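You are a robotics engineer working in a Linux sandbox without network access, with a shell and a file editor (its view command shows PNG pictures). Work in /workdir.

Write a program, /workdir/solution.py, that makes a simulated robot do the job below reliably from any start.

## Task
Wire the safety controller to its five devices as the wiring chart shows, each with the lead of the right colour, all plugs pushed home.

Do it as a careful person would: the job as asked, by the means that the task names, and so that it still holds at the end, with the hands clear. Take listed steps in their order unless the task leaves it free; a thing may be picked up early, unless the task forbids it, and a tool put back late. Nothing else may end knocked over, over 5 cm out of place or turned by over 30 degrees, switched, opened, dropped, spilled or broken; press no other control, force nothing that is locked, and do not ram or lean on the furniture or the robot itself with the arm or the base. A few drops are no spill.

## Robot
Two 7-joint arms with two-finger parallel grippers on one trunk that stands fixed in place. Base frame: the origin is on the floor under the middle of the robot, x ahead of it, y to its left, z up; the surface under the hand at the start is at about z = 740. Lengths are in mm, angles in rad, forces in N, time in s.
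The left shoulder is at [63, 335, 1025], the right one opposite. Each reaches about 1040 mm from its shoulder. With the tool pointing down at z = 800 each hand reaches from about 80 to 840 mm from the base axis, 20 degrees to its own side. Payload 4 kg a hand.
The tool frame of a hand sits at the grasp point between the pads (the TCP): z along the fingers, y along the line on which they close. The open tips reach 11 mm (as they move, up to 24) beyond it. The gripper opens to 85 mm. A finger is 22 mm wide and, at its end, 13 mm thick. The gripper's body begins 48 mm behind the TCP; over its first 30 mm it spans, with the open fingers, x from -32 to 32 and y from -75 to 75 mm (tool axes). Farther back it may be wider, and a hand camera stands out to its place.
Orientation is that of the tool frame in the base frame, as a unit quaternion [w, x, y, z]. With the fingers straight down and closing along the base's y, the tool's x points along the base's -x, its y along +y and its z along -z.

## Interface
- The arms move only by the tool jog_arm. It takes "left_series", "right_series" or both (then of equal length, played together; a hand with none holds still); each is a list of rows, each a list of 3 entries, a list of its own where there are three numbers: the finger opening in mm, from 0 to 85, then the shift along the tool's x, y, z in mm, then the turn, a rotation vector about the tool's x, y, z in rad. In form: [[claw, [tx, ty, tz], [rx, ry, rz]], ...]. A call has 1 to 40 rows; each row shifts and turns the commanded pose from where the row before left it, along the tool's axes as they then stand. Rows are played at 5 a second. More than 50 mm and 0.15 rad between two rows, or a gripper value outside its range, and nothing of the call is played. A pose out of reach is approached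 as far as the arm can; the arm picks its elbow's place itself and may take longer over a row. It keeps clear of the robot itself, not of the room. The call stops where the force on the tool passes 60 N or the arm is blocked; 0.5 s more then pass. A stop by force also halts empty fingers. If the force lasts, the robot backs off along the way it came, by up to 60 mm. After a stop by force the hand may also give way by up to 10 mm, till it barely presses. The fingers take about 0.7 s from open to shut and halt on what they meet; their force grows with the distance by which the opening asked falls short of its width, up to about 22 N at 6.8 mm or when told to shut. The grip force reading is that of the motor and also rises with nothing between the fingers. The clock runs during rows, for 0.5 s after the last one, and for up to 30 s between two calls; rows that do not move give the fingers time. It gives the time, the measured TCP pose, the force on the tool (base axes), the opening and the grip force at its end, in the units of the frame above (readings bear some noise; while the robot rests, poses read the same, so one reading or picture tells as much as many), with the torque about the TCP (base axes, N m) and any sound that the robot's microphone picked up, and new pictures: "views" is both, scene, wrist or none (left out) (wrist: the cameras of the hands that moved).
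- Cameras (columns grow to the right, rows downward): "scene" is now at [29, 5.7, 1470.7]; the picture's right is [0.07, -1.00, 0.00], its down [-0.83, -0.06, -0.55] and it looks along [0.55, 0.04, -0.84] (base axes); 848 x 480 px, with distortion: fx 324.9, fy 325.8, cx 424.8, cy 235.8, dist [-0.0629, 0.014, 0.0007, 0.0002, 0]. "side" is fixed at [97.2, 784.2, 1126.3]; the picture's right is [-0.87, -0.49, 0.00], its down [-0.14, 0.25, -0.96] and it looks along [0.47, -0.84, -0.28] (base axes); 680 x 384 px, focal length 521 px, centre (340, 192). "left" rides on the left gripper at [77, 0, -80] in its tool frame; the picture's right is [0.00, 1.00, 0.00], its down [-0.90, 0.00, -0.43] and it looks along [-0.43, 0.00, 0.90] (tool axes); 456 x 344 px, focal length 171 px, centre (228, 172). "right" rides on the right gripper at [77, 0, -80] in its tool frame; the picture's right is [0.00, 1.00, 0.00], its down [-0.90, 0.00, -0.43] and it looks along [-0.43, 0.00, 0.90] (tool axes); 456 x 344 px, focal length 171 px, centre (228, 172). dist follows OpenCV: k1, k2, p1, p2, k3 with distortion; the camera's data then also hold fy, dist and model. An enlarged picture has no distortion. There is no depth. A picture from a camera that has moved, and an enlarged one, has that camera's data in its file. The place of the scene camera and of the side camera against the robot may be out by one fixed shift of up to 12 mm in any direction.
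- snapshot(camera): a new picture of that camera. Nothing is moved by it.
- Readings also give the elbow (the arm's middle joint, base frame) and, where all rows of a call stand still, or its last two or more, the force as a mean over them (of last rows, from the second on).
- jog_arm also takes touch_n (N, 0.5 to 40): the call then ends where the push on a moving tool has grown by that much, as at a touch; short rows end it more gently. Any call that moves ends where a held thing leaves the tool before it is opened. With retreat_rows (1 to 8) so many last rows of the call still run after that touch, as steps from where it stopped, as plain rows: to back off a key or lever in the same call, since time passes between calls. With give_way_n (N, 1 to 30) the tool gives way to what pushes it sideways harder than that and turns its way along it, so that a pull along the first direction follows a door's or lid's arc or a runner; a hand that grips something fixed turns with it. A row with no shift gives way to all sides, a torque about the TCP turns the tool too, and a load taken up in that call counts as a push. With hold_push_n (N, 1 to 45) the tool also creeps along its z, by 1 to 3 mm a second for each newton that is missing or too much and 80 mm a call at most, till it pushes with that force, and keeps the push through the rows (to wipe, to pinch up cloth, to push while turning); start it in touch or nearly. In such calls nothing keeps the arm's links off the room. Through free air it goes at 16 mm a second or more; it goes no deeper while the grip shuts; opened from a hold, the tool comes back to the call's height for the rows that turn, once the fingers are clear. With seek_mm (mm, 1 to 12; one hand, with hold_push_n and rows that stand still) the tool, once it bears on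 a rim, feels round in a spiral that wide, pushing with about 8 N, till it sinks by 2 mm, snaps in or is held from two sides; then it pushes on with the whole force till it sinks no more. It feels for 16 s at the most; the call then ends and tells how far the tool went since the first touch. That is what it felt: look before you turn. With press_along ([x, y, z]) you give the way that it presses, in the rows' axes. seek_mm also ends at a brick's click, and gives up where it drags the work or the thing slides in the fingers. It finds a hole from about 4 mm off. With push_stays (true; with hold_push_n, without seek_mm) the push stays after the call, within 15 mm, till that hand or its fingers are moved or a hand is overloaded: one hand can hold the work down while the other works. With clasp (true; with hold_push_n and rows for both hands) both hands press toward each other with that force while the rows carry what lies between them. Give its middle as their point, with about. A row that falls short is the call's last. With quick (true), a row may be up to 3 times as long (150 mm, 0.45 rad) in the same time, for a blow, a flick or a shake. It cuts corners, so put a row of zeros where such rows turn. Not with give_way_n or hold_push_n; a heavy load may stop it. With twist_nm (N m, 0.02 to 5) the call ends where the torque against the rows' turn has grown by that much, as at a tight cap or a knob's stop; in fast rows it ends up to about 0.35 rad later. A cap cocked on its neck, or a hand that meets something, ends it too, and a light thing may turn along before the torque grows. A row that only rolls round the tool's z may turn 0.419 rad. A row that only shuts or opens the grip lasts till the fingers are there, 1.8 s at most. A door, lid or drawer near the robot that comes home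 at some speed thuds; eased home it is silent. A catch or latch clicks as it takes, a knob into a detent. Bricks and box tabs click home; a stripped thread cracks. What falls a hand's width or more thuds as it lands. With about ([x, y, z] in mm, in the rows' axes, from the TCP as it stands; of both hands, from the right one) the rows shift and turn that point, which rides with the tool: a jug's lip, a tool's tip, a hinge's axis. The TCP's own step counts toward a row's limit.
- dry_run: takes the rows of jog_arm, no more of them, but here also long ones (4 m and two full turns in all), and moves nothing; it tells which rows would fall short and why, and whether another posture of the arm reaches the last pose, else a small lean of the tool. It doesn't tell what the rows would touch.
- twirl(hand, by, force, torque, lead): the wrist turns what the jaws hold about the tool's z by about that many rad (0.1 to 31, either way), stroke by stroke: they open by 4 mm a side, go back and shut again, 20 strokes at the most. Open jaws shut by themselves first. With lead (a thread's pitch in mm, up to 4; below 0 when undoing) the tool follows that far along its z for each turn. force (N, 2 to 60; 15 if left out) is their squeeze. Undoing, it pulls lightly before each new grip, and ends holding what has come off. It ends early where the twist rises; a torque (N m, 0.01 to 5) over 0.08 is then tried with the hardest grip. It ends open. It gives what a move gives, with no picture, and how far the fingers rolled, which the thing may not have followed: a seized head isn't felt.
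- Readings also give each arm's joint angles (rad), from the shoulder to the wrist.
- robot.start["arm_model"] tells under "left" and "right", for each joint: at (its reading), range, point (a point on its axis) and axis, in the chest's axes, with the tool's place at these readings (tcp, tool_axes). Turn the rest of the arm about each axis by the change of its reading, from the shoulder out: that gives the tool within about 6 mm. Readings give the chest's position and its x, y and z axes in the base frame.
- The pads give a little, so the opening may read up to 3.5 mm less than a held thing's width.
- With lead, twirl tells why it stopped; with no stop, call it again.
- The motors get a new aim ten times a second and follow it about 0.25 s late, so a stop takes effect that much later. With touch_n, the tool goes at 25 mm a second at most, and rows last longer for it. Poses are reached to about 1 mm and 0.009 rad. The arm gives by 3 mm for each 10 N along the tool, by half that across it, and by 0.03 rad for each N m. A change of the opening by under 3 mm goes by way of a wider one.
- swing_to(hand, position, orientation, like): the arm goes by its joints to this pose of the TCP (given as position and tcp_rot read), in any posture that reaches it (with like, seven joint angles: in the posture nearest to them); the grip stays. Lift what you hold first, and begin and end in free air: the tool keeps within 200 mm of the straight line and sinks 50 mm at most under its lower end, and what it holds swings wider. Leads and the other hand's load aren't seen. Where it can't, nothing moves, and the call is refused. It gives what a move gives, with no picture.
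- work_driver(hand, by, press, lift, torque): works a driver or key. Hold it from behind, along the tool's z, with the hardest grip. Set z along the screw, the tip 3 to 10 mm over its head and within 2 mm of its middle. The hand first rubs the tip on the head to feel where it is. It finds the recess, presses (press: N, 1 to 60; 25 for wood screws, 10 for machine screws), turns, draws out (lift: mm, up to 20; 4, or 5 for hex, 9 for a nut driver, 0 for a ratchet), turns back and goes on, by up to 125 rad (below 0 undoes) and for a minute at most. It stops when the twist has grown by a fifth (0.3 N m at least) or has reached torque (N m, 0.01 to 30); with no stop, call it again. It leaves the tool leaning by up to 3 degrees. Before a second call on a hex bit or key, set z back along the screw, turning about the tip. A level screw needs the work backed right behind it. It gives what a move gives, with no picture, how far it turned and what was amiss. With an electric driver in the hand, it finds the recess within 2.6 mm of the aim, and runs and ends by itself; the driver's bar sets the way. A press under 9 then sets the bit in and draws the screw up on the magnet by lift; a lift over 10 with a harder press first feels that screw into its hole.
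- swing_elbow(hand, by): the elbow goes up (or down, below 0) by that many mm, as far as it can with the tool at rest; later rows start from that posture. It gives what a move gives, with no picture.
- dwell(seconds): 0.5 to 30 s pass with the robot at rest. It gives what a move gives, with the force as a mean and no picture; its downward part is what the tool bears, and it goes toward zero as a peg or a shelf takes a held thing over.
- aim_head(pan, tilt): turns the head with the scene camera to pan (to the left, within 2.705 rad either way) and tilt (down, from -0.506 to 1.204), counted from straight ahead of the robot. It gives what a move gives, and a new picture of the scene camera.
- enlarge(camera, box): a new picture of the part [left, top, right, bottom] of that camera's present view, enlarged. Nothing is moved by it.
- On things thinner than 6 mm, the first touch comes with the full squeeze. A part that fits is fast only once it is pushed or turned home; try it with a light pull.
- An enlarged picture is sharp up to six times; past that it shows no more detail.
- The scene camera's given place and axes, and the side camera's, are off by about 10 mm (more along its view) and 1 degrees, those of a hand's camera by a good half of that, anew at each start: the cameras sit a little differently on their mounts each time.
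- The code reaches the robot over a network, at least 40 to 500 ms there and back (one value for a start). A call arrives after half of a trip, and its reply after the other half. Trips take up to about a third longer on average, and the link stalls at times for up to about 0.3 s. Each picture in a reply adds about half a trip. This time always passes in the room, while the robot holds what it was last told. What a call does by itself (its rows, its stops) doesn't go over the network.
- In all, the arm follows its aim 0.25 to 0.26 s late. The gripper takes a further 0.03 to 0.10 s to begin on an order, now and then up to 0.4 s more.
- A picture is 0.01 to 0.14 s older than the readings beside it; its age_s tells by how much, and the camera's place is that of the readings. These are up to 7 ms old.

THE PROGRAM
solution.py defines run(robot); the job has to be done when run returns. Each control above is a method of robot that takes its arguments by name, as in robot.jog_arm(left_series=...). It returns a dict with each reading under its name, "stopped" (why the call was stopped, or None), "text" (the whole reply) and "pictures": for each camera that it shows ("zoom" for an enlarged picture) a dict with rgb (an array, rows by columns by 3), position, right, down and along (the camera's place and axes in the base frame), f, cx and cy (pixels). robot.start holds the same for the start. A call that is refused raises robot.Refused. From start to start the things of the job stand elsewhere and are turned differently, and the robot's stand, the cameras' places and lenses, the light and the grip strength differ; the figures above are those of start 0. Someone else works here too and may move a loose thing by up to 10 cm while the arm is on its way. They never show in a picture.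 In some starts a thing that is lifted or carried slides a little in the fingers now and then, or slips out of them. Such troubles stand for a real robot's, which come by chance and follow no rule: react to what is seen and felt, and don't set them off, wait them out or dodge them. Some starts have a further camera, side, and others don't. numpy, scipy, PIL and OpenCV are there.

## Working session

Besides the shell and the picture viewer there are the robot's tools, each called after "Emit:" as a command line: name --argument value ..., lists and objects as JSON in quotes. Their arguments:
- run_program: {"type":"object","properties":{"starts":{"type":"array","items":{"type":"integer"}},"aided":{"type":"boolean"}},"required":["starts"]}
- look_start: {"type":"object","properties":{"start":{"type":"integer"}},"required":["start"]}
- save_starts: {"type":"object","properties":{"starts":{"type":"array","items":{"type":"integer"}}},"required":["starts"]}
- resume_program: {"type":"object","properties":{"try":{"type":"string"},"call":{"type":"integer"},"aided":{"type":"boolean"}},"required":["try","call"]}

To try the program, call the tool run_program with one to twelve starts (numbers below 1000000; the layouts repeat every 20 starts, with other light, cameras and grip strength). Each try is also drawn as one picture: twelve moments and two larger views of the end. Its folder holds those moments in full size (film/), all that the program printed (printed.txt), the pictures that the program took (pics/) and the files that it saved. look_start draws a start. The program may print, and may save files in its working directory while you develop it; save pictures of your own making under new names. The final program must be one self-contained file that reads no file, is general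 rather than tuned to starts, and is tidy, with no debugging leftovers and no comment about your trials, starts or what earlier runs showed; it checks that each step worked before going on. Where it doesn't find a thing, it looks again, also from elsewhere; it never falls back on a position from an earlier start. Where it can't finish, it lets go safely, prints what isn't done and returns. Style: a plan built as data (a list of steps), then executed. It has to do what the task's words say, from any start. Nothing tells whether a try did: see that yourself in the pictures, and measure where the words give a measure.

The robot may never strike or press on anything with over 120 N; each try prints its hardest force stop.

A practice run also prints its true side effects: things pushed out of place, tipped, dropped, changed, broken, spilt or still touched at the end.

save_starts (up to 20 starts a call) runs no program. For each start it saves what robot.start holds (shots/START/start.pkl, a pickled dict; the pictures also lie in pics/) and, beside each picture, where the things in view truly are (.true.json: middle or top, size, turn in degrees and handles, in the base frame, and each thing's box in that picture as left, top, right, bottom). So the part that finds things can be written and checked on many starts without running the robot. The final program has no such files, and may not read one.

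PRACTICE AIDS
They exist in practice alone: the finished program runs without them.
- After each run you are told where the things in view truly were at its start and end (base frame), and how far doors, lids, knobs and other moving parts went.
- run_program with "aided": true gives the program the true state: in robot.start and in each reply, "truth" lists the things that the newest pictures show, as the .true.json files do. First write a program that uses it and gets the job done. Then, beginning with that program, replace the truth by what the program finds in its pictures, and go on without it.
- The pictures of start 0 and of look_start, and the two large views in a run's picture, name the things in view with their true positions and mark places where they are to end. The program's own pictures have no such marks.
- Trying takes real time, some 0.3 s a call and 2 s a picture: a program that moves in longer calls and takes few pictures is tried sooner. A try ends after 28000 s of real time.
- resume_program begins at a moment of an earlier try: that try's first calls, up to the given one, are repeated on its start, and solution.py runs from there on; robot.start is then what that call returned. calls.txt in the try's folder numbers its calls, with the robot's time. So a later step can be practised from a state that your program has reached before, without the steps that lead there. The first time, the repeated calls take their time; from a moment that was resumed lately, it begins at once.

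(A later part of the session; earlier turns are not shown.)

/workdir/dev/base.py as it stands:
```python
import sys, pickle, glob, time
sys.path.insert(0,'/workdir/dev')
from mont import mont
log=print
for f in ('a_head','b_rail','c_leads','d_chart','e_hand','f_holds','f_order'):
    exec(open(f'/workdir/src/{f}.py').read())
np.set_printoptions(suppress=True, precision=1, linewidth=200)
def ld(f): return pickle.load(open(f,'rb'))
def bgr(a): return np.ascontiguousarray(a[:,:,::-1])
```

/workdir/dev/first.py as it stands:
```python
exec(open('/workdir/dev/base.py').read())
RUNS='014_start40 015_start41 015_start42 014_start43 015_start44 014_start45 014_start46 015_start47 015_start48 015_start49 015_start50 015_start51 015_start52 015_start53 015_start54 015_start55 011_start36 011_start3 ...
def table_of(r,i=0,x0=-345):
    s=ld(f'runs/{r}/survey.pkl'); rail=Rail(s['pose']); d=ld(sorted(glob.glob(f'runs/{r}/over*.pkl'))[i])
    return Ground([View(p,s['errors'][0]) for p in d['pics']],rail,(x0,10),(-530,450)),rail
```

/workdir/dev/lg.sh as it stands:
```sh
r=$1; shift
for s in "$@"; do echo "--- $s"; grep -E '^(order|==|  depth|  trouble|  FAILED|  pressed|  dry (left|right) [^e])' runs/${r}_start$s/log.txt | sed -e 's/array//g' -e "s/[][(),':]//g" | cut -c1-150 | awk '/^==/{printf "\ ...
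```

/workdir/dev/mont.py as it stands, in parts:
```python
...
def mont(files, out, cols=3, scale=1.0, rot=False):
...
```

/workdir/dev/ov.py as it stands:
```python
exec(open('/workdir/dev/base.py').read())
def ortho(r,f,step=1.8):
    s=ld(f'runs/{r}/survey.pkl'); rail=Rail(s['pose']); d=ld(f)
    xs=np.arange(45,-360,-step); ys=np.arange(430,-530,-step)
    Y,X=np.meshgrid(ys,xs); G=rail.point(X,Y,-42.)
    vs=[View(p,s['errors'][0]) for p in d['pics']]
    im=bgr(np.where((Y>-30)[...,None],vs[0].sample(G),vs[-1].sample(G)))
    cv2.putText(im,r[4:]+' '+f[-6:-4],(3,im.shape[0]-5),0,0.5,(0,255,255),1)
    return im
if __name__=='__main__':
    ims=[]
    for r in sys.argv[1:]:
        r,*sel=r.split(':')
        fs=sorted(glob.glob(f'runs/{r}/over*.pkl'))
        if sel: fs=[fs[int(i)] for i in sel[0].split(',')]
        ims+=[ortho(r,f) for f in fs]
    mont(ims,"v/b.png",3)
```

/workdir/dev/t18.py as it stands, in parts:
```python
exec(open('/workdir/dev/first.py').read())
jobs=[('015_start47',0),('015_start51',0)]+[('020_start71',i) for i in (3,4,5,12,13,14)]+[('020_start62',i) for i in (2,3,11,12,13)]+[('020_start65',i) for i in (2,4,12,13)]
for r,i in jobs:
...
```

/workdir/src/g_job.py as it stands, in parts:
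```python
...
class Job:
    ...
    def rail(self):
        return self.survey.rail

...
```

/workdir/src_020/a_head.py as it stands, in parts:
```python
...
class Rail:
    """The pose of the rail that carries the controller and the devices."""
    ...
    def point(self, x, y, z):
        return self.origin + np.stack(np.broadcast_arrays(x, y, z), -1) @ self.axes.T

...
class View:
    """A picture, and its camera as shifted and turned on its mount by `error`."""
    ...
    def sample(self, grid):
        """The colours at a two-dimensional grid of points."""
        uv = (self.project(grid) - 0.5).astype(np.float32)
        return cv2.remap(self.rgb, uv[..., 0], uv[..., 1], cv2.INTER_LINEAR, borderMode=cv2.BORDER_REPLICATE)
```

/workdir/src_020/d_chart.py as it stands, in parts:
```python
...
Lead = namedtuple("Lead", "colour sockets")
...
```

Emit:
run_program --starts '[60,61,64,67,70,72,75,76,77]'

```text
start 60: the program ran to its end; ended at 2254 s after 984 calls; force stops 0; side effects: none; picture: runs/021_start60/film.png
truly, at the start (base frame, mm): red lead middle [451.0, 256.0, 743.0]; red plug middle [540.0, 349.0, 748.0], turned -57.0 degrees; red plug middle [574.0, 299.0, 748.0], turned -55.0 degrees; yellow lead middle [420.0, 104.0, 743.0]; yellow plug middle [544.0, 140.0, 748.0], turned -87.0 degrees; yellow plug middle [547.0, 80.0, 748.0], turned -87.0 degrees; green lead middle [405.0, -91.0, 744.0]; green plug middle [525.0, -140.0, 748.0], turned -125.0 degrees; green plug middle [491.0, -189.0, 748.0], turned -124.0 degrees; blue lead middle [408.0, 240.0, 745.0]; blue plug middle [539.0, 241.0, 748.0], turned -98.0 degrees; blue plug middle [523.0, 184.0, 748.0], turned -101.0 degrees; white lead middle [357.0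, -65.0, 745.0]; white plug middle [465.0, 21.0, 748.0], turned -64.0 degrees; white plug middle [477.0, -43.0, 748.0], turned -65.0 degrees; wiring chart middle [806.0, 90.0, 913.0], turned -90.0 degrees
truly, at the end (base frame, mm): red lead middle [504.0, 246.0, 766.0]; red plug middle [627.0, 285.0, 790.0], turned -90.0 degrees; red plug middle [627.0, 202.0, 790.0], turned -90.0 degrees; yellow lead middle [511.0, 266.0, 770.0]; yellow plug middle [627.0, 365.0, 790.0], turned -90.0 degrees; yellow plug middle [627.0, 167.0, 791.0], turned -91.0 degrees; green lead middle [534.0, 11.0, 771.0]; green plug middle [627.0, -104.0, 790.0], turned -24.0 degrees; green plug middle [626.0, 129.0, 790.0], turned -88.0 degrees; blue lead middle [520.0, 8.0, 758.0]; blue plug middle [627.0, 94.0, 790.0], turned -89.0 degrees; blue plug middle [627.0, -25.0, 789.0], turned -89.0 degrees; white lead middle [487.0, -22.0, 758.0]; white plug middle [624.0, 58.0, 789.0], turned 91.0 degrees; white plug middle [373.0, -79.0, 748.0], turned -41.0 degrees
green 4 the plug did not snap in
white 9 the fingers closed to 0.0 mm
white 9 the fingers closed to 0.0 mm
white 9 the fingers closed to 0.0 mm
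white 9 the fingers closed to 0.0 mm
white 9 the fingers closed to 0.1 mm
white 9 the fingers closed to 0.0 mm
white 9 the fingers closed to 0.1 mm
white 9 the fingers closed to 0.2 mm
white 9 the fingers closed to 0.1 mm
white 9 the fingers closed to 0.1 mm
white 9 the lead caught on something
white 9 the fingers closed to 0.0 mm
white 9 the fingers closed to 0.0 mm
white 9 the fingers closed to 0.0 mm
white 9 the fingers closed to 0.3 mm
white 9 the lead caught on something
white 9 the fingers closed to 0.1 mm
white 9 the fingers closed to 0.0 mm
white 9 the lead caught on something
white 9 the lead caught on something
Not done: press the white plug home
Not done: plug the white lead into its device

start 61: the program ran to its end; ended at 708 s after 280 calls; force stops 0; side effects: none; picture: runs/021_start61/film.png
truly, at the start (base frame, mm): red lead middle [341.0, 176.0, 744.0]; red plug middle [455.0, 244.0, 748.0], turned -68.0 degrees; red plug middle [469.0, 182.0, 748.0], turned -75.0 degrees; yellow lead middle [372.0, 18.0, 743.0]; yellow plug middle [504.0, 13.0, 748.0], turned -103.0 degrees; yellow plug middle [483.0, -42.0, 748.0], turned -106.0 degrees; green lead middle [345.0, -271.0, 743.0]; green plug middle [458.0, -209.0, 748.0], turned -75.0 degrees; green plug middle [474.0, -267.0, 748.0], turned -75.0 degrees; blue lead middle [331.0, 104.0, 745.0]; blue plug middle [473.0, 122.0, 748.0], turned -89.0 degrees; blue plug middle [437.0, 79.0, 748.0], turned -80.0 degrees; white lead middle [355.0, -132.0, 743.0]; white plug middle [479.0, -92.0, 748.0], turned -85.0 degrees; white plug middle [484.0, -151.0, 748.0], turned -85.0 degrees
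truly, at the end (base frame, mm): red lead middle [472.0, 118.0, 768.0]; red plug middle [577.0, 185.0, 790.0], turned -90.0 degrees; red plug middle [577.0, 102.0, 790.0], turned -90.0 degrees; yellow lead middle [487.0, 130.0, 773.0]; yellow plug middle [577.0, 265.0, 791.0], turned -90.0 degrees; yellow plug middle [577.0, 66.0, 791.0], turned -124.0 degrees; green lead middle [467.0, -88.0, 766.0]; green plug middle [577.0, 29.0, 790.0], turned -88.0 degrees; green plug middle [577.0, -205.0, 790.0], turned -90.0 degrees; blue lead middle [474.0, -19.0, 768.0]; blue plug middle [577.0, -6.0, 789.0], turned -90.0 degrees; blue plug middle [577.0, -125.0, 790.0], turned -91.0 degrees; white lead middle [469.0, -162.0, 766.0]; white plug middle [577.0, -42.0, 790.0], turned -90.0 degrees; white plug middle [577.0, -285.0, 790.0], turned -90.0 degrees
yellow 0 the fingers closed to 0.0 mm
All five leads are wired and their plugs are home.
707.2

start 64: the program ran to its end; ended at 678 s after 259 calls; force stops 0; side effects: none; picture: runs/021_start64/film.png
truly, at the start (base frame, mm): red lead middle [493.0, 304.0, 743.0]; red plug middle [610.0, 361.0, 748.0], turned -78.0 degrees; red plug middle [623.0, 302.0, 748.0], turned -78.0 degrees; yellow lead middle [466.0, -10.0, 743.0]; yellow plug middle [558.0, 81.0, 748.0], turned -59.0 degrees; yellow plug middle [589.0, 29.0, 748.0], turned -59.0 degrees; green lead middle [446.0, -224.0, 744.0]; green plug middle [571.0, -193.0, 748.0], turned -90.0 degrees; green plug middle [573.0, -252.0, 748.0], turned -89.0 degrees; blue lead middle [435.0, 149.0, 743.0]; blue plug middle [558.0, 190.0, 748.0], turned -85.0 degrees; blue plug middle [563.0, 130.0, 748.0], turned -85.0 degrees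; white lead middle [491.0, -158.0, 744.0]; white plug middle [591.0, -76.0, 748.0], turned -64.0 degrees; white plug middle [617.0, -130.0, 748.0], turned -64.0 degrees
truly, at the end (base frame, mm): red lead middle [554.0, 196.0, 766.0]; red plug middle [677.0, 235.0, 791.0], turned -90.0 degrees; red plug middle [677.0, 152.0, 790.0], turned -90.0 degrees; yellow lead middle [561.0, 216.0, 770.0]; yellow plug middle [677.0, 315.0, 791.0], turned -90.0 degrees; yellow plug middle [677.0, 116.0, 791.0], turned -90.0 degrees; green lead middle [567.0, -40.0, 769.0]; green plug middle [677.0, 80.0, 791.0], turned -90.0 degrees; green plug middle [677.0, -155.0, 791.0], turned -90.0 degrees; blue lead middle [556.0, -15.0, 764.0]; blue plug middle [677.0, 44.0, 791.0], turned -89.0 degrees; blue plug middle [677.0, -75.0, 790.0], turned -91.0 degrees; white lead middle [579.0, -98.0, 770.0]; white plug middle [677.0, 8.0, 791.0], turned -90.0 degrees; white plug middle [677.0, -234.0, 790.0], turned -91.0 degrees
All five leads are wired and their plugs are home.
676.8

start 67: the program ran to its end; ended at 749 s after 292 calls; force stops 0; side effects: none; picture: runs/021_start67/film.png
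truly, at the start (base frame, mm): red lead middle [334.0, 223.0, 743.0]; red plug middle [453.0, 277.0, 748.0], turned -79.0 degrees; red plug middle [464.0, 218.0, 748.0], turned -79.0 degrees; yellow lead middle [374.0, -50.0, 743.0]; yellow plug middle [491.0, 6.0, 748.0], turned -77.0 degrees; yellow plug middle [504.0, -52.0, 748.0], turned -78.0 degrees; green lead middle [286.0, -265.0, 743.0]; green plug middle [405.0, -207.0, 748.0], turned -78.0 degrees; green plug middle [414.0, -271.0, 748.0], turned -73.0 degrees; blue lead middle [390.0, 55.0, 743.0]; blue plug middle [507.0, 110.0, 748.0], turned -78.0 degrees; blue plug middle [520.0, 52.0, 748.0], turned -78.0 degrees; white lead middle [414.0, -257.0, 743.0]; white plug middle [507.0, -167.0, 748.0], turned -59.0 degrees; white plug middle [538.0, -219.0, 748.0], turned -60.0 degrees; wiring chart middle [756.0, 17.0, 913.0], turned -91.0 degrees
truly, at the end (base frame, mm): red lead middle [454.0, 148.0, 766.0]; red plug middle [577.0, 185.0, 791.0], turned -90.0 degrees; red plug middle [577.0, 102.0, 790.0], turned -90.0 degrees; yellow lead middle [461.0, 166.0, 770.0]; yellow plug middle [576.0, 265.0, 791.0], turned -90.0 degrees; yellow plug middle [577.0, 66.0, 791.0], turned -90.0 degrees; green lead middle [466.0, -87.0, 769.0]; green plug middle [576.0, 30.0, 790.0], turned -90.0 degrees; green plug middle [577.0, -205.0, 790.0], turned -90.0 degrees; blue lead middle [456.0, -64.0, 764.0]; blue plug middle [577.0, -6.0, 790.0], turned -90.0 degrees; blue plug middle [577.0, -125.0, 790.0], turned -90.0 degrees; white lead middle [469.0, -163.0, 767.0]; white plug middle [577.0, -42.0, 791.0], turned -89.0 degrees; white plug middle [577.0, -285.0, 791.0], turned -90.0 degrees
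white 6 the plug did not snap in
All five leads are wired and their plugs are home.
748.2

start 70: the program ran to its end; ended at 941 s after 321 calls; force stops 0; side effects: none; picture: runs/021_start70/film.png
truly, at the start (base frame, mm): red lead middle [389.0, 357.0, 743.0]; red plug middle [513.0, 397.0, 748.0], turned -85.0 degrees; red plug middle [518.0, 337.0, 748.0], turned -85.0 degrees; yellow lead middle [415.0, 86.0, 744.0]; yellow plug middle [544.0, 103.0, 748.0], turned -95.0 degrees; yellow plug middle [537.0, 44.0, 748.0], turned -96.0 degrees; green lead middle [394.0, -164.0, 743.0]; green plug middle [522.0, -141.0, 748.0], turned -93.0 degrees; green plug middle [519.0, -201.0, 748.0], turned -93.0 degrees; blue lead middle [418.0, 163.0, 743.0]; blue plug middle [509.0, 255.0, 748.0], turned -58.0 degrees; blue plug middle [542.0, 205.0, 748.0], turned -59.0 degrees; white lead middle [332.0, 68.0, 745.0]; white plug middle [459.0, 93.0, 748.0], turned -92.0 degrees; white plug middle [458.0, 32.0, 748.0], turned -93.0 degrees
truly, at the end (base frame, mm): red lead middle [454.0, 247.0, 766.0]; red plug middle [577.0, 285.0, 791.0], turned -90.0 degrees; red plug middle [577.0, 202.0, 790.0], turned -89.0 degrees; yellow lead middle [461.0, 263.0, 770.0]; yellow plug middle [577.0, 365.0, 790.0], turned -90.0 degrees; yellow plug middle [576.0, 166.0, 791.0], turned -91.0 degrees; green lead middle [466.0, 13.0, 771.0]; green plug middle [577.0, 130.0, 791.0], turned -89.0 degrees; green plug middle [577.0, -105.0, 791.0], turned -90.0 degrees; blue lead middle [455.0, 34.0, 765.0]; blue plug middle [577.0, 94.0, 790.0], turned -90.0 degrees; blue plug middle [577.0, -25.0, 790.0], turned -90.0 degrees; white lead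 middle [484.0, -60.0, 773.0]; white plug middle [577.0, -185.0, 790.0], turned -90.0 degrees; white plug middle [577.0, 58.0, 790.0], turned -90.0 degrees
All five leads are wired and their plugs are home.
938.6

start 72: the program ran to its end; ended at 732 s after 274 calls; force stops 0; side effects: none; picture: runs/021_start72/film.png
truly, at the start (base frame, mm): red lead middle [514.0, 354.0, 743.0]; red plug middle [643.0, 337.0, 748.0], turned -111.0 degrees; red plug middle [622.0, 281.0, 748.0], turned -111.0 degrees; yellow lead middle [489.0, 104.0, 745.0]; yellow plug middle [618.0, 89.0, 748.0], turned -111.0 degrees; yellow plug middle [597.0, 33.0, 748.0], turned -110.0 degrees; green lead middle [470.0, -179.0, 743.0]; green plug middle [600.0, -173.0, 748.0], turned -101.0 degrees; green plug middle [589.0, -232.0, 748.0], turned -101.0 degrees; blue lead middle [455.0, 131.0, 743.0]; blue plug middle [570.0, 194.0, 748.0], turned -77.0 degrees; blue plug middle [583.0, 135.0, 748.0], turned -78.0 degrees; white lead middle [418.0, -43.0, 743.0]; white plug middle [522.0, 35.0, 748.0], turned -67.0 degrees; white plug middle [546.0, -20.0, 748.0], turned -66.0 degrees
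truly, at the end (base frame, mm): red lead middle [554.0, 191.0, 765.0]; red plug middle [677.0, 235.0, 790.0], turned -90.0 degrees; red plug middle [677.0, 152.0, 790.0], turned -90.0 degrees; yellow lead middle [563.0, 203.0, 769.0]; yellow plug middle [677.0, 315.0, 790.0], turned -90.0 degrees; yellow plug middle [677.0, 116.0, 791.0], turned -90.0 degrees; green lead middle [568.0, -37.0, 766.0]; green plug middle [677.0, 80.0, 790.0], turned -90.0 degrees; green plug middle [677.0, -155.0, 790.0], turned -90.0 degrees; blue lead middle [583.0, 41.0, 772.0]; blue plug middle [677.0, 44.0, 790.0], turned -90.0 degrees; blue plug middle [677.0, -74.0, 790.0], turned -91.0 degrees; white lead middle [569.0, -111.0, 766.0]; white plug middle [677.0, 8.0, 790.0], turned -90.0 degrees; white plug middle [677.0, -235.0, 791.0], turned -90.0 degrees
All five leads are wired and their plugs are home.
730.9

start 75: the program ran to its end; ended at 916 s after 337 calls; force stops 0; side effects: none; picture: runs/021_start75/film.png
truly, at the start (base frame, mm): red lead middle [438.0, 325.0, 743.0]; red plug middle [562.0, 365.0, 748.0], turned -85.0 degrees; red plug middle [567.0, 305.0, 748.0], turned -85.0 degrees; yellow lead middle [401.0, 68.0, 744.0]; yellow plug middle [535.0, 72.0, 748.0], turned -97.0 degrees; yellow plug middle [515.0, 19.0, 748.0], turned -99.0 degrees; green lead middle [323.0, -153.0, 742.0]; green plug middle [453.0, -149.0, 748.0], turned -102.0 degrees; green plug middle [440.0, -208.0, 748.0], turned -102.0 degrees; blue lead middle [408.0, 84.0, 744.0]; blue plug middle [490.0, 185.0, 748.0], turned -56.0 degrees; blue plug middle [526.0, 137.0, 748.0], turned -52.0 degrees; white lead middle [362.0, -25.0, 743.0];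 white plug middle [492.0, -23.0, 748.0], turned -103.0 degrees; white plug middle [479.0, -81.0, 748.0], turned -103.0 degrees; wiring chart middle [806.0, 40.0, 913.0], turned -90.0 degrees
truly, at the end (base frame, mm): red lead middle [505.0, 197.0, 764.0]; red plug middle [627.0, 235.0, 791.0], turned -90.0 degrees; red plug middle [627.0, 152.0, 790.0], turned -90.0 degrees; yellow lead middle [525.0, 195.0, 771.0]; yellow plug middle [627.0, 315.0, 791.0], turned -90.0 degrees; yellow plug middle [626.0, 116.0, 790.0], turned -89.0 degrees; green lead middle [518.0, -35.0, 767.0]; green plug middle [626.0, 81.0, 790.0], turned -92.0 degrees; green plug middle [627.0, -155.0, 791.0], turned -90.0 degrees; blue lead middle [525.0, 33.0, 762.0]; blue plug middle [627.0, 45.0, 790.0], turned -92.0 degrees; blue plug middle [627.0, -74.0, 789.0], turned -92.0 degrees; white lead middle [519.0, -112.0, 767.0]; white plug middle [627.0, 8.0, 791.0], turned -90.0 degrees; white plug middle [627.0, -235.0, 791.0], turned -90.0 degrees
blue 7 the plug slipped out of the fingers
yellow 0 the fingers closed to 0.3 mm
yellow 0 the fingers closed to 0.0 mm
yellow 0 the fingers closed to 0.0 mm
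All five leads are wired and their plugs are home.
914.0

start 76: the program ran to its end; ended at 730 s after 287 calls; force stops 0; side effects: none; picture: runs/021_start76/film.png
truly, at the start (base frame, mm): red lead middle [459.0, 211.0, 743.0]; red plug middle [583.0, 252.0, 748.0], turned -85.0 degrees; red plug middle [588.0, 193.0, 748.0], turned -85.0 degrees; yellow lead middle [422.0, -57.0, 746.0]; yellow plug middle [533.0, -8.0, 748.0], turned -84.0 degrees; yellow plug middle [560.0, -66.0, 748.0], turned -89.0 degrees; green lead middle [454.0, -285.0, 743.0]; green plug middle [582.0, -263.0, 748.0], turned -94.0 degrees; green plug middle [578.0, -323.0, 748.0], turned -94.0 degrees; blue lead middle [414.0, 89.0, 743.0]; blue plug middle [543.0, 109.0, 748.0], turned -94.0 degrees; blue plug middle [538.0, 49.0, 748.0], turned -94.0 degrees; white lead middle [425.0, -79.0, 743.0]; white plug middle [553.0, -118.0, 748.0], turned -117.0 degrees; white plug middle [517.0, -166.0, 748.0], turned -118.0 degrees
truly, at the end (base frame, mm): red lead middle [504.0, 147.0, 766.0]; red plug middle [627.0, 185.0, 791.0], turned -90.0 degrees; red plug middle [627.0, 102.0, 790.0], turned -90.0 degrees; yellow lead middle [511.0, 164.0, 770.0]; yellow plug middle [627.0, 265.0, 791.0], turned -90.0 degrees; yellow plug middle [626.0, 67.0, 791.0], turned -91.0 degrees; green lead middle [517.0, -86.0, 770.0]; green plug middle [627.0, 30.0, 791.0], turned -90.0 degrees; green plug middle [627.0, -205.0, 791.0], turned -90.0 degrees; blue lead middle [506.0, -66.0, 765.0]; blue plug middle [627.0, -6.0, 791.0], turned -90.0 degrees; blue plug middle [627.0, -125.0, 790.0], turned -90.0 degrees; white lead middle [518.0, -162.0, 770.0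]; white plug middle [627.0, -42.0, 791.0], turned -90.0 degrees; white plug middle [627.0, -285.0, 791.0], turned -90.0 degrees
yellow 3 the fingers closed to 0.0 mm
All five leads are wired and their plugs are home.
728.9

start 77: the program ran to its end; ended at 796 s after 300 calls; force stops 0; side effects: none; picture: runs/021_start77/film.png
truly, at the start (base frame, mm): red lead middle [359.0, 238.0, 743.0]; red plug middle [481.0, 287.0, 748.0], turned -80.0 degrees; red plug middle [487.0, 228.0, 748.0], turned -86.0 degrees; yellow lead middle [359.0, -16.0, 743.0]; yellow plug middle [471.0, 52.0, 748.0], turned -74.0 degrees; yellow plug middle [487.0, -6.0, 748.0], turned -69.0 degrees; green lead middle [367.0, -298.0, 743.0]; green plug middle [458.0, -205.0, 748.0], turned -58.0 degrees; green plug middle [490.0, -256.0, 748.0], turned -58.0 degrees; blue lead middle [356.0, 154.0, 743.0]; blue plug middle [484.0, 171.0, 748.0], turned -94.0 degrees; blue plug middle [479.0, 114.0, 748.0], turned -102.0 degrees; white lead middle [277.0, -43.0, 744.0]; white plug middle [403.0, -11.0, 748.0], turned -90.0 degrees; white plug middle [404.0, -76.0, 748.0], turned -92.0 degrees; wiring chart middle [711.0, 99.0, 913.0], turned -90.0 degrees
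truly, at the end (base frame, mm): red lead middle [404.0, 197.0, 764.0]; red plug middle [527.0, 235.0, 790.0], turned -90.0 degrees; red plug middle [527.0, 152.0, 790.0], turned -90.0 degrees; yellow lead middle [411.0, 217.0, 768.0]; yellow plug middle [527.0, 315.0, 790.0], turned -90.0 degrees; yellow plug middle [527.0, 117.0, 790.0], turned -92.0 degrees; green lead middle [417.0, -36.0, 767.0]; green plug middle [527.0, 81.0, 790.0], turned -92.0 degrees; green plug middle [527.0, -155.0, 790.0], turned -90.0 degrees; blue lead middle [406.0, -19.0, 761.0]; blue plug middle [527.0, 44.0, 789.0], turned -91.0 degrees; blue plug middle [527.0, -74.0, 790.0], turned -92.0 degrees; white lead middle [419.0, -108.0, 767.0]; white plug middle [527.0, 8.0, 790.0], turned -90.0 degrees; white plug middle [527.0, -235.0, 790.0], turned -90.0 degrees
All five leads are wired and their plugs are home.
794.8
```

```bash
cd /workdir; cp -r src src_021; bash dev/lg.sh 021 60 | head -40 | cut -c1-170; python dev/ov.py 021_start60:0,1,2,3,4,5,6,7,8,9,10,11
```

```text
--- 60
 |order aside {green -395}
== green None -152. -318. -0.59 Carry r 0.0 plug 1.5 h160 
== green None -67. -267. 0.23 Carry r 0.0 plug 1.5 h160 |order b7 b5 r2 r1 y0 y3 g4 g8 w9 w6
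== blue 7 -119. 53. -0.19 Carry l 0.0 plug 1.5 h120 | depth 17.3 -0.7 1.6 True
== blue 5 -96. 110. 0.93 Carry l 0.0 plug 1.5 h160 | depth 18.3 -0.7 0.9 True
== red 2 -69. 168. 0.61 Carry l 0.0 plug 1.5 h120 | depth 17. -0.4 1.3 True
== red 1 -102. 219. 0.58 Carry l 0.0 plug 1.5 h160 | depth 18. -0.2 1.2 True
== yellow 0 -98. 10. 0.04 Carry l 0.0 plug 1.5 h120 via309 | depth 17.9 -0. 0.2 True
== yellow 3 -103. -20. -1.13 Carry r 1.7 plug 1.5 h90 0. 20. 0.00 | depth 17.6 0.6 1.4 True
== green 4 -103. -398. -0.43 Carry r 0.2 plug 1.5 h120 | depth 15.5 0.7 1.3 False | depth 15. 3.5 -1.6 False | trouble the plug did not snap in
== green 4 -119. -357. -0.77 Carry r 0.2 plug 6.5 h120 | depth 17.5 0.9 2.4 True
== green 8 -123. -281. -1.42 Carry r 0.2 plug 1.5 h160 | depth 17.2 0.1 1.2 True
== white 9 -198. -118. 2.88 Shift r 43.8 cable52 0.5 -20. -110. -1.44 | trouble the fingers closed to 0.0 mm
== white 9 -203. -117. 2.93 Shift r 10.0 plug 6.5 -20. -20. -1.46
== white 9 -239. -122. 2.07 Shift r 10.6 cable51 0.5 -50. -20. -1.04 | trouble the fingers closed to 0.0 mm
== white 9 -244. -111. 2.17 Shift r 11.0 cable42 0.5 -40. -30. -1.09
== white 9 -270. -147. 2.16 Shift r 13.0 cable52 0.5 10. -70. -1.08 | trouble the fingers closed to 0.0 mm
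== white 9 -272. -138. 2.31 Shift r 16.0 cable52 0.5 -40. 50. -1.15 | trouble the fingers closed to 0.0 mm
== white 9 -268. -125. 2.29 Shift r 17.9 cable52 0.5 -50. 40. -1.14 | trouble the fingers closed to 0.1 mm
== white 9 -258. -108. 2.11 Shift r 17.2 cable52 0.5 -60. 20. -1.06 | trouble the fingers closed to 0.0 mm
== white 9 -251. -95. 2.04 Shift l 16.8 cable65 0.5 -50. 40. -1.02 | FAILED plug the white lead into its device the plug could not be brought there
== white 6 -238. -41. 1.20 Carry l 0.1 plug 6.5 h120 | depth 16.3 -0. 1.2 True |order w9
== white 9 -178. -53. 2.21 Shift l 25.6 plug 6.5 30. -20. 0.00
== white 9 -149. -70. 2.12 Shift r 30.0 plug 1.5 10. -10. 0.00
== white 9 -139. -73. 2.03 Shift r 36.1 plug 1.5 -60. -10. 0.00
== white 9 -196. -83. 2.56 Shift l 46.5 plug 6.5 -90. -120. 0.00
== white 9 -295. -191. 3.11 Shift r 19.8 plug 1.5 50. -60. -1.56
== white 9 -158. -144. -2.40 Shift l 77.2 cable42 0.5 -90. 80. 0.00 | trouble the fingers closed to 0.1 mm | FAILED plug the white lead into its device no loose white plu
== white 9 -136. -140. -2.29 Shift l 50.9 cable72 0.5 -10. -20. 0.00 | trouble the fingers closed to 0.2 mm
== white 9 -136. -137. -2.26 Shift l 48.3 cable82 0.5 -20. -30. 0.00 | trouble the fingers closed to 0.1 mm
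== white 9 -130. -133. -2.32 Shift l 97.7 plug 6.5 40. 10. 0.00 | trouble the fingers closed to 0.1 mm
== white 9 -132. -128. -2.43 Shift l 74.2 cable42 0.5 0. -40. 0.00 | trouble the lead caught on something
== white 9 -130. -131. -2.51 Shift l 108.4 plug 6.5 -40. 50. 0.00 | trouble the fingers closed to 0.0 mm
== white 9 -130. -132. -2.43 Shift l 85.6 cable42 0.5 -20. -70. 0.00 | trouble the fingers closed to 0.0 mm
== white 9 -133. -133. -2.45 Shift l 122.0 plug 6.5 -40. 50. 0.00 | trouble the fingers closed to 0.0 mm
== white 9 -130. -127. -2.42 Shift l 65.3 cable62 0.5 -20. -50. 0.00 | trouble the fingers closed to 0.3 mm
== white 9 -133. -129. -2.38 Shift l 87.9 cable62 0.5 -20. -70. 0.00 | trouble the lead caught on something | FAILED plug the white lead into its device the plug could no
== white 9 -131. -128. -2.47 Shift l 75.1 cable43 0.5 -10. -30. 0.00 | trouble the fingers closed to 0.1 mm
== white 9 -133. -130. -2.38 Shift l 83.8 cable62 0.5 -20. -50. 0.00 | trouble the fingers closed to 0.0 mm
```

View /workdir/v/b.png

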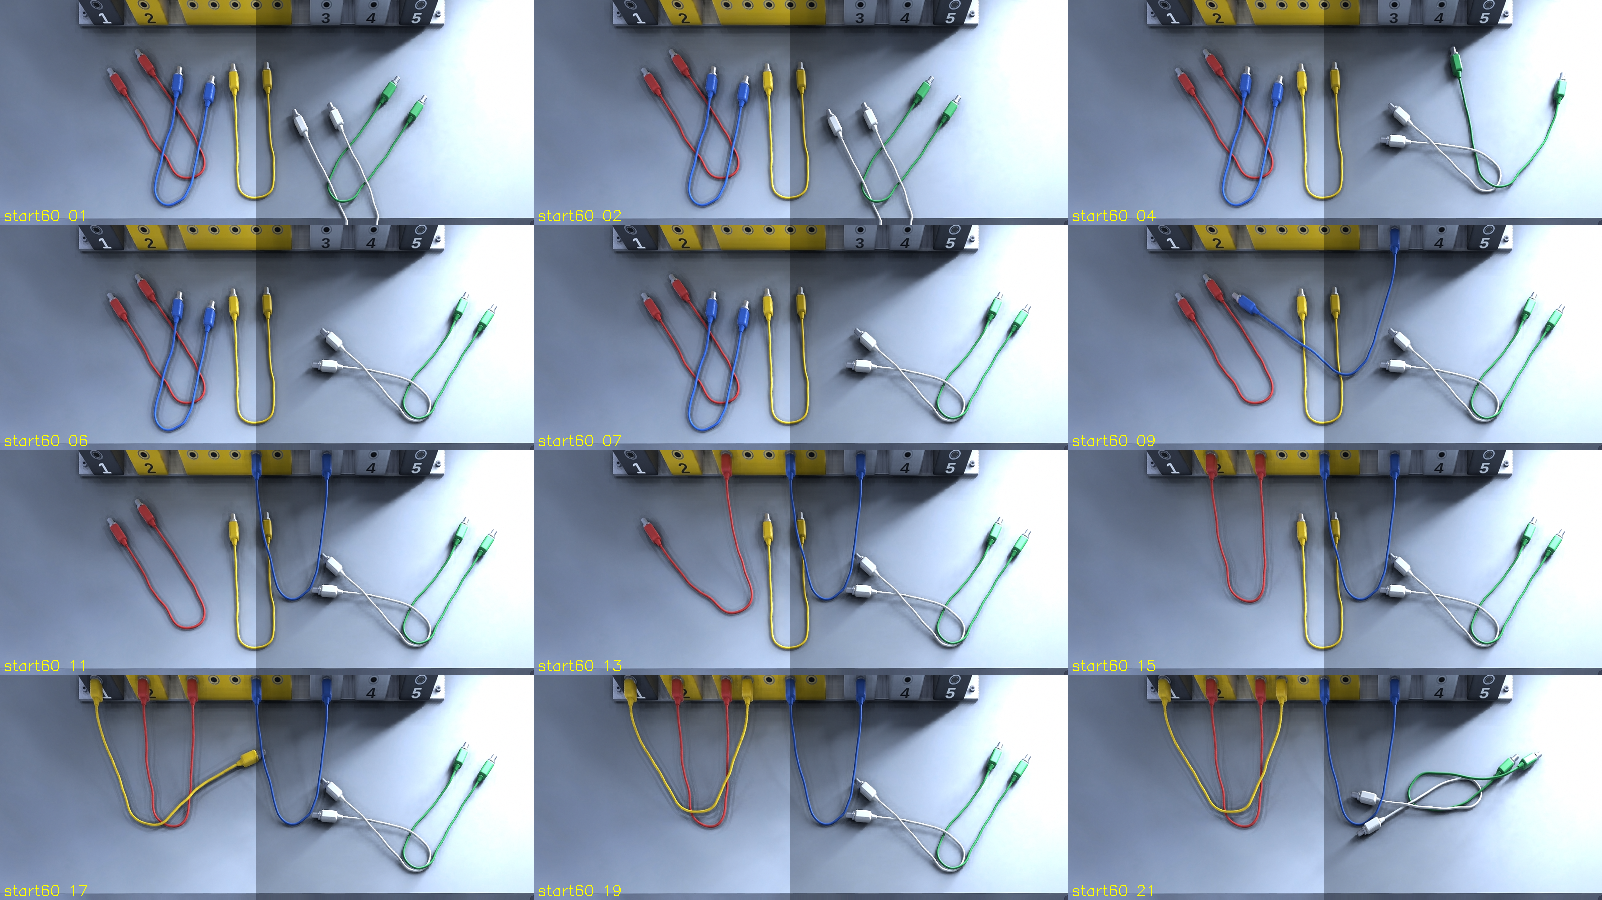

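```bash
cd /workdir; bash dev/lg.sh 021 64 | head -16 | cut -c1-150; bash dev/lg.sh 014 40 | head -18| cut -c1-150; python dev/ov.py 014_start40:2,3,-3 021_start64:2,4,5,6,-4,-1 021_start60:12,13,-1
```

```text
--- 64
 |order aside {green -395}
== green None -118. -332. 0.02 Carry r 0.0 plug 1.5 h160 
== green None -117. -272. 0.05 Carry r 0.0 plug 1.5 h160 |order w9 w6 b7 b5 r2 r1 y0 y3 g4 g8
== white 9 -75. -210. 0.45 Carry r 0.1 plug 1.5 h120 | depth 18.2 0.2 1.4 True
== white 6 -102. -157. 0.45 Carry r 0.1 plug 1.5 h160 | depth 17.6 0.3 1.7 True
== blue 7 -130. 50. 0.09 Carry r 0.0 plug 1.5 h120 | depth 16.5 0.3 0.9 True
== blue 5 -129. 108. 1.10 Carry l 0.0 plug 1.5 h160 | depth 17.9 -1.2 1.1 True
== red 2 -70. 222. 0.22 Carry l 0.0 plug 1.5 h120 | depth 17.1 -0.5 1.4 True
== red 1 -81. 279. 0.74 Carry l 0.0 plug 1.5 h160 | depth 17. -0.1 1.3 True
== yellow 0 -135. 1. 0.54 Carry l 0.0 plug 1.5 h120 via309 | depth 17.4 0.2 1.2 True
== yellow 3 -97. -18. -1.07 Carry r 2.1 plug 1.5 h90 0. 10. 0.00 | depth 16.1 -0.9 1.1 True
== green 4 -93. -393. -1.08 Carry r 0.3 plug 1.5 h120 | depth 16.7 0.4 1.7 True
== green 8 -137. -310. -1.34 Carry r 0.2 plug 1.5 h90 | depth 18. 0.2 1.2 True |order 

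r1:-0.5 r2:-0.5 y0:0.0 y3:0.5 g4:0.0 g8:-1.0 b5:-0.5 b7:0.0 w6:1.5 w9:-0.5 
--- 40
 |order white 9 white 6 blue 7 blue 5 red 2 red 1 yellow 0 yellow 3 green 4 green 8
== white 9 -164. -174.8 0.44 Pick right 0.1 plug -167.6 -176.5 0.44 1.5 120.0 | depth 2.4 0.8 1.7 snap
== white 6 -173.4 -109.3 0.76 Pick left 0.0 plug -176.3 -112.1 0.76 1.5 160.0 | depth -0.1 -1. 1.6 snap
== blue 7 -118.9 53.6 -0.17 Pick left 0.0 plug -122.8 54.3 -0.17 1.5 120.0 | depth 1.1 -0.5 1.2 snap
== blue 5 -98.1 107.6 0.91 Pick left 0.0 plug -100.5 104.4 0.91 1.5 160.0 | depth 1.1 -0.4 1. snap
== red 2 -68.6 168.1 0.6 Pick left 0.0 plug -71.8 165.9 0.6 1.5 120.0 | depth 0.6 -0.1 1.1 snap
== red 1 -102.7 218.9 0.59 Pick left 0.0 plug -106. 216.6 0.59 1.5 160.0 | depth -0.3 0.1 0.8 snap
== yellow 0 -98. 9.8 0.05 Pick left 0.0 plug -102. 9.6 0.05 1.5 120.0 | depth 0.5 0.1 1.2 snap
== yellow 3 -92.6 -43.7 -0.95 Shift left 3.0 cable -117.5 -8.7 -0.95 0.5 -20. 0. np.float640.95
== yellow 3 -100.9 -27. -0.9 Shift left 3.7 plug -103.4 -23.8 -0.9 6.5 0. 10. np.float640.9
== yellow 3 -99.6 -17.3 -0.66 Pick left 0.2 plug -102.8 -14.9 -0.66 1.5 160.0 | depth -6.5 -0.1 -2.9 None | trouble the plug did not snap in
== yellow 3 -97.4 -18.2 -0.76 Shift left 6.8 cable -128.7 11.4 -0.8 0.5 -10. 10. np.float640.76
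== yellow 3 -102. 5.6 -0.49 Pick left 0.7 plug -105.5 7.5 -0.49 1.5 160.0 | depth 0.5 0.4 1.3 snap
== green 4 -117.4 -265.9 -1.07 Shift right 3.1 cable -141.3 -218.6 -1.14 0.5 -10. 0. np.float641.07
== green 4 -94. -232.1 -0.17 Pick left 0.0 plug -97.9 -231.4 -0.17 1.5 120.0 | depth 2. -0.3 1.1 snap
== green 8 -110.6 -302. -1.1 Pick right 0.0 plug -112.4 -298.4 -1.1 6.5 160.0 | depth -1.9 0.4 3. snap |order 
```

View /workdir/v/b.png

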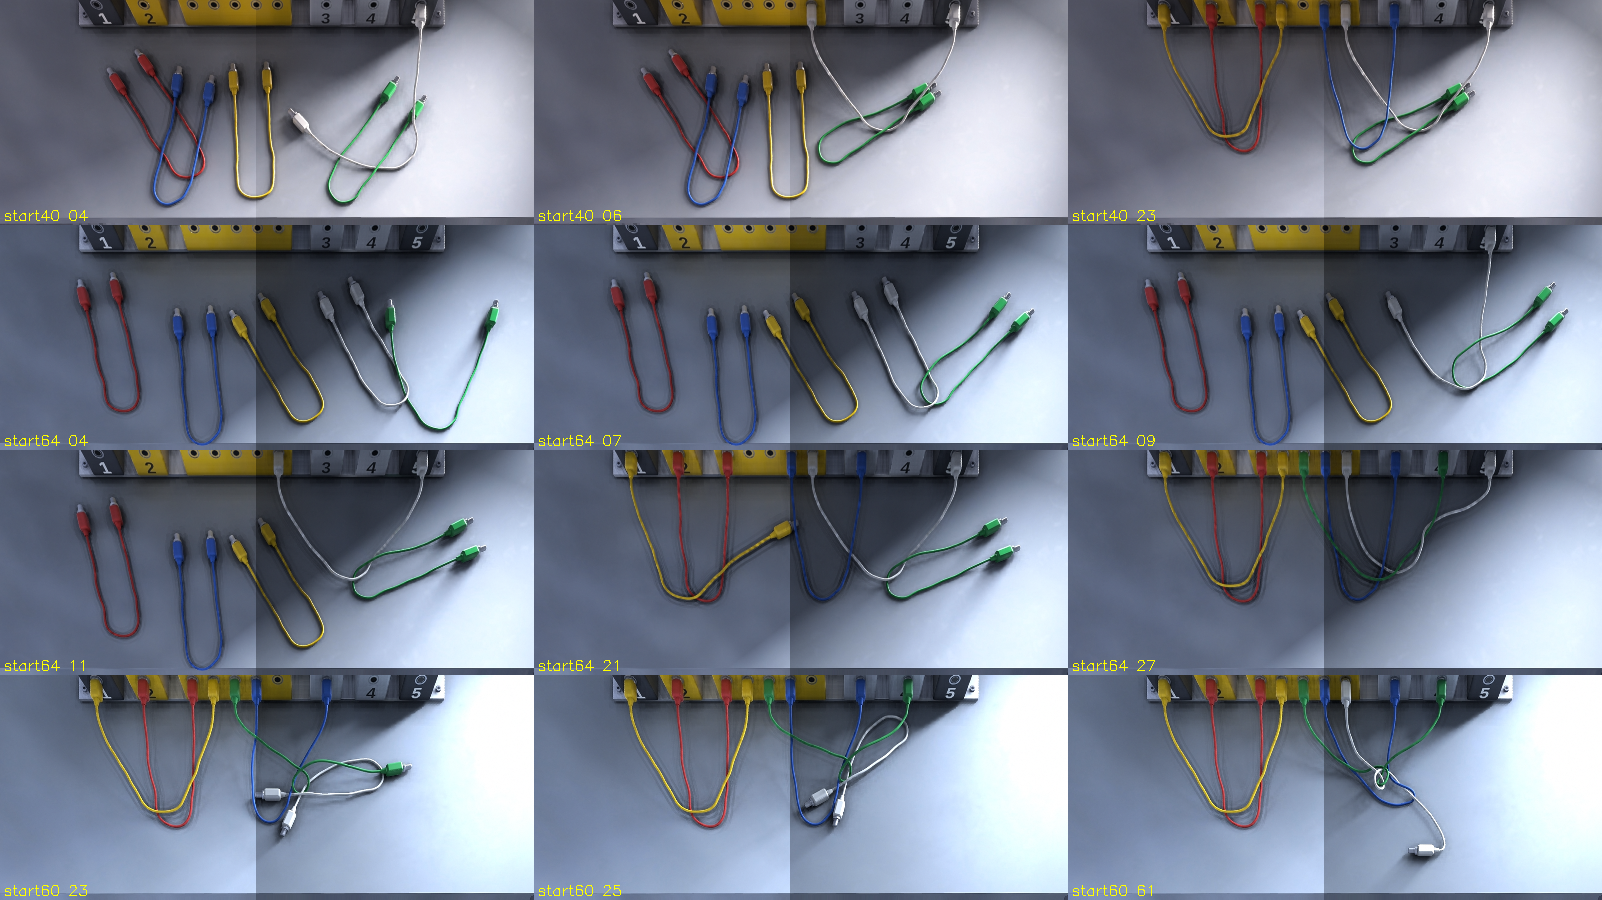

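```bash
cd /workdir; cat > dev/t19.py <<'E'
exec(open('/workdir/dev/first.py').read())
LEADS=[Lead('red',(1,2)),Lead('yellow',(0,3)),Lead('green',(4,8)),Lead('blue',(5,7)),Lead('white',(6,9))]
ims=[]
for r,y in [('021_start60',-200),('021_start60',130),('021_start61',100),('021_start64',-260),('020_start65',0),('014_start46',180),('021_start70',-20),('021_start72',40),('021_start75',0),('021_start76',-70),('011_start39',170),('021_start77',-80),('015_start54',-80),('015_start53',50),('021_start67',-270)]:
    s=ld(f'runs/{r}/survey.pkl'); rail=Rail(s['pose']); d=ld(sorted(glob.glob(f'runs/{r}/over*.pkl'))[0])
    xs=np.arange(-150,-360,-0.7); ys=np.arange(y+110,y-110,-0.7)
    Y,X=np.meshgrid(ys,xs); G=rail.point(X,Y,-46.)
    vs=[View(p,s['errors'][0]) for p in d['pics']]
    im=bgr(np.where((Y>-30)[...,None],vs[0].sample(G),vs[-1].sample(G)))
    cv2.putText(im,r[4:],(3,im.shape[0]-5),0,0.5,(0,255,255),1); ims.append(im)
mont(ims,'v/a.png',5)
E
python dev/t19.py
```

```text
(no output)
```

View /workdir/v/a.png

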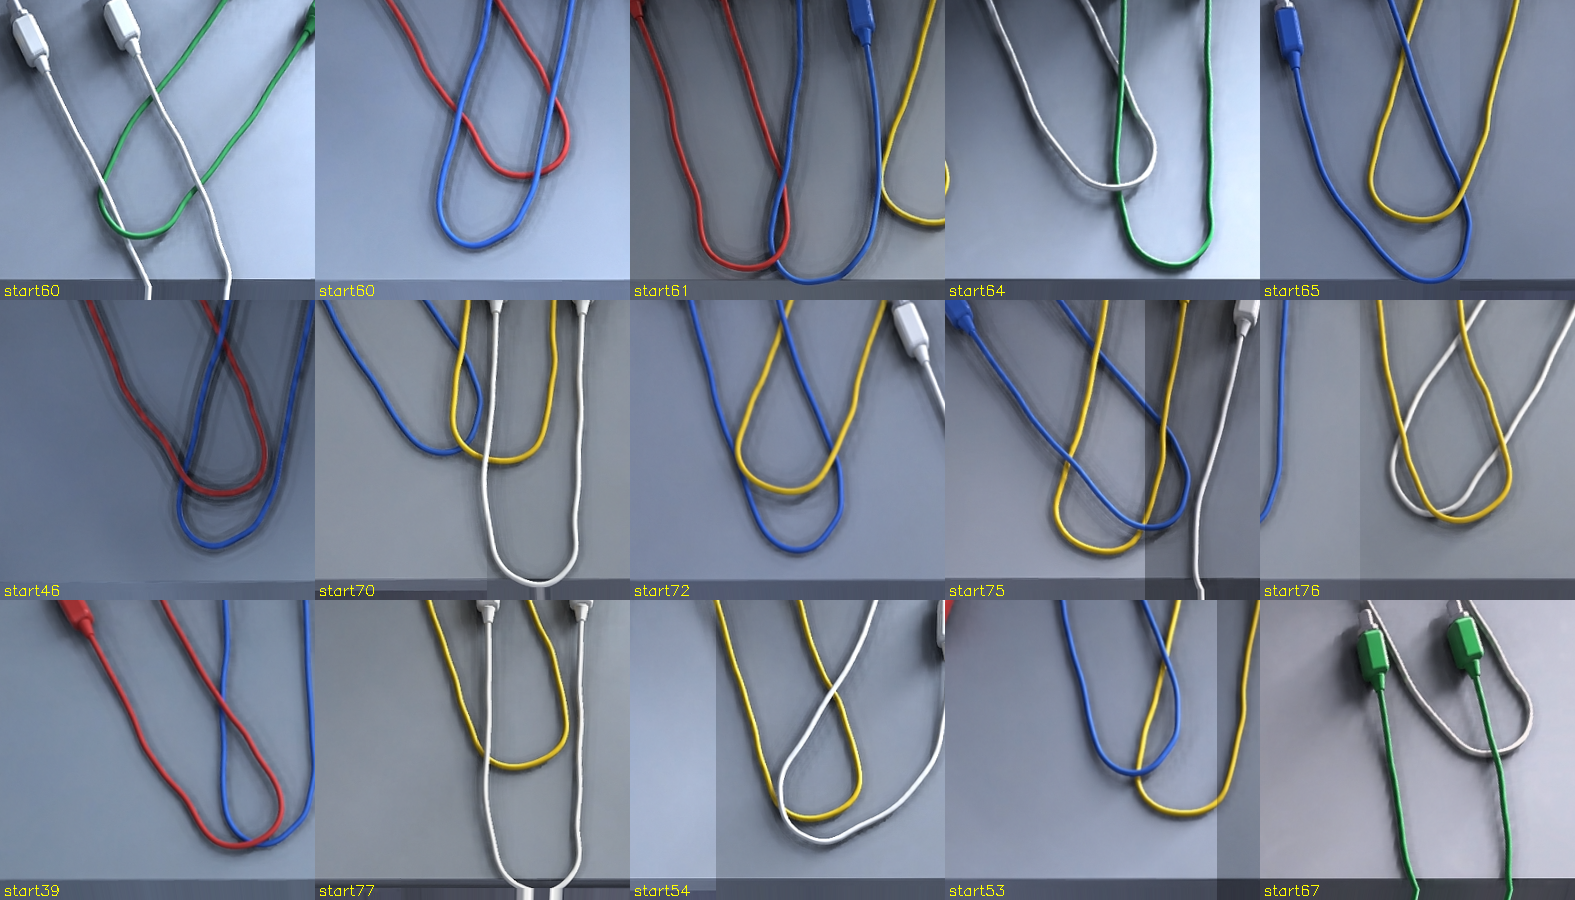

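```bash
cd /workdir; for s in 021_start60 021_start67 020_start71; do echo $s; grep -B3 -A2 'depth.*False' runs/$s/log.txt | sed -e "s/[][(),':]//g" | tr -s ' ' | cut -c1-130 | head -14; done; grep -h depth runs/02[01]*/log.txt | awk '{print $NF}' | sort | uniq -c; grep -h -A1 'depth.*True' runs/021_start6[14]/log.txt | sed -e "s/[][(),':]//g" | tr -s ' ' | cut -c1-130 | head -12
```

```text
021_start60
 right t 498.3 p 596.6 130.7 840.5 F 0.5 -1.0 -0.7 w 16.0 None 4
 right t 500.3 p 603.5 129.5 811.1 F 0.5 -0.2 0.6 w 16.0 None 8
 right t 517.9 p 616.8 130.9 811.3 F -3.7 5.8 -7.5 w 16.0 None 
 depth 15.5 0.7 1.3 False
 right t 519.4 p 615.1 130. 811.2 F 11.3 13.3 -9.4 w 16.4 None 
 right t 536.6 p 616.3 133.7 808.4 F -2.2 -1.5 -2.4 w 16.0 None 
 depth 15. 3.5 -1.6 False
 right t 538.1 p 605.5 131. 811.6 F 0.7 0.4 0.2 w 16.0 None 
 right t 539.5 p 580.3 130.5 812.5 F 0.0 0.3 0.2 w 16.0 None 
021_start67
 left t 511.3 p 547.3 -40.4 849.5 F 0.5 -0.7 0.4 w 15.9 None 4
 left t 513.3 p 551.8 -42.1 820. F 0.4 -0.2 -0.6 w 15.9 None 8
 left t 518.3 p 566.6 -43.3 819.9 F -0.1 -0.7 -0.7 w 15.9 stopped in row 2 left hand it sank and bears again or is held from two s
 depth 15.7 -1.7 2.7 False
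 left t 519.7 p 554.9 -41.6 815.2 F -0.5 -0.5 -1.1 w 15.9 None 
 left t 525.8 p 566.8 -43.7 821.5 F -1.7 0.1 0.2 w 15.9 stopped in row 2 left hand it sank and bears again or is held from two sid
 depth 15.9 -2.1 4.3 False
 left t 527.2 p 556.1 -42.1 816.8 F -0.4 -0.1 -0.4 w 15.9 None 
 left t 528.6 p 530.6 -41.9 817.1 F 0.2 -0.6 0.1 w 15.9 None 
020_start71
 left t 395.0 p 596.3 -54.5 839. F 0.3 0.3 -0.3 w 15.9 None 4
 left t 397.0 p 601.6 -54.3 809.8 F 0.6 -0.7 0.3 w 15.9 None 8
 left t 414.8 p 616.4 -54.5 811.1 F -10.8 -1.9 -1.5 w 15.9 None 
 depth 15.2 0.9 1.8 False
 left t 416.2 p 616.2 -54.4 810.2 F 6.6 -6.4 -4.8 w 15.9 None 
 left t 424.5 p 617.4 -54.5 810.6 F -0.7 -0.7 -1.3 w 15.9 stopped in row 2 left hand it sank and bears again or is held from two s
      5 False
    119 True
 depth 18.1 -0. 1.2 True
 right t 204.5 p 570.3 -124.3 810.6 F -20.1 -4.0 5.4 w 16.0 None 
--
 depth 18.3 -0.7 0.8 True
 left t 255.0 p 569.2 -6.5 810.5 F -20.7 6.5 6.0 w 16.1 None 
--
 depth 18.1 -0.2 1.2 True
 left t 301.5 p 570.4 102.4 810.5 F -20.5 4.8 5.4 w 16.1 None 
--
 depth 18.6 -0.4 0.5 True
 left t 350.2 p 570.9 185. 808.9 F -19.6 2.2 5.0 w 16.0 None 
--
```

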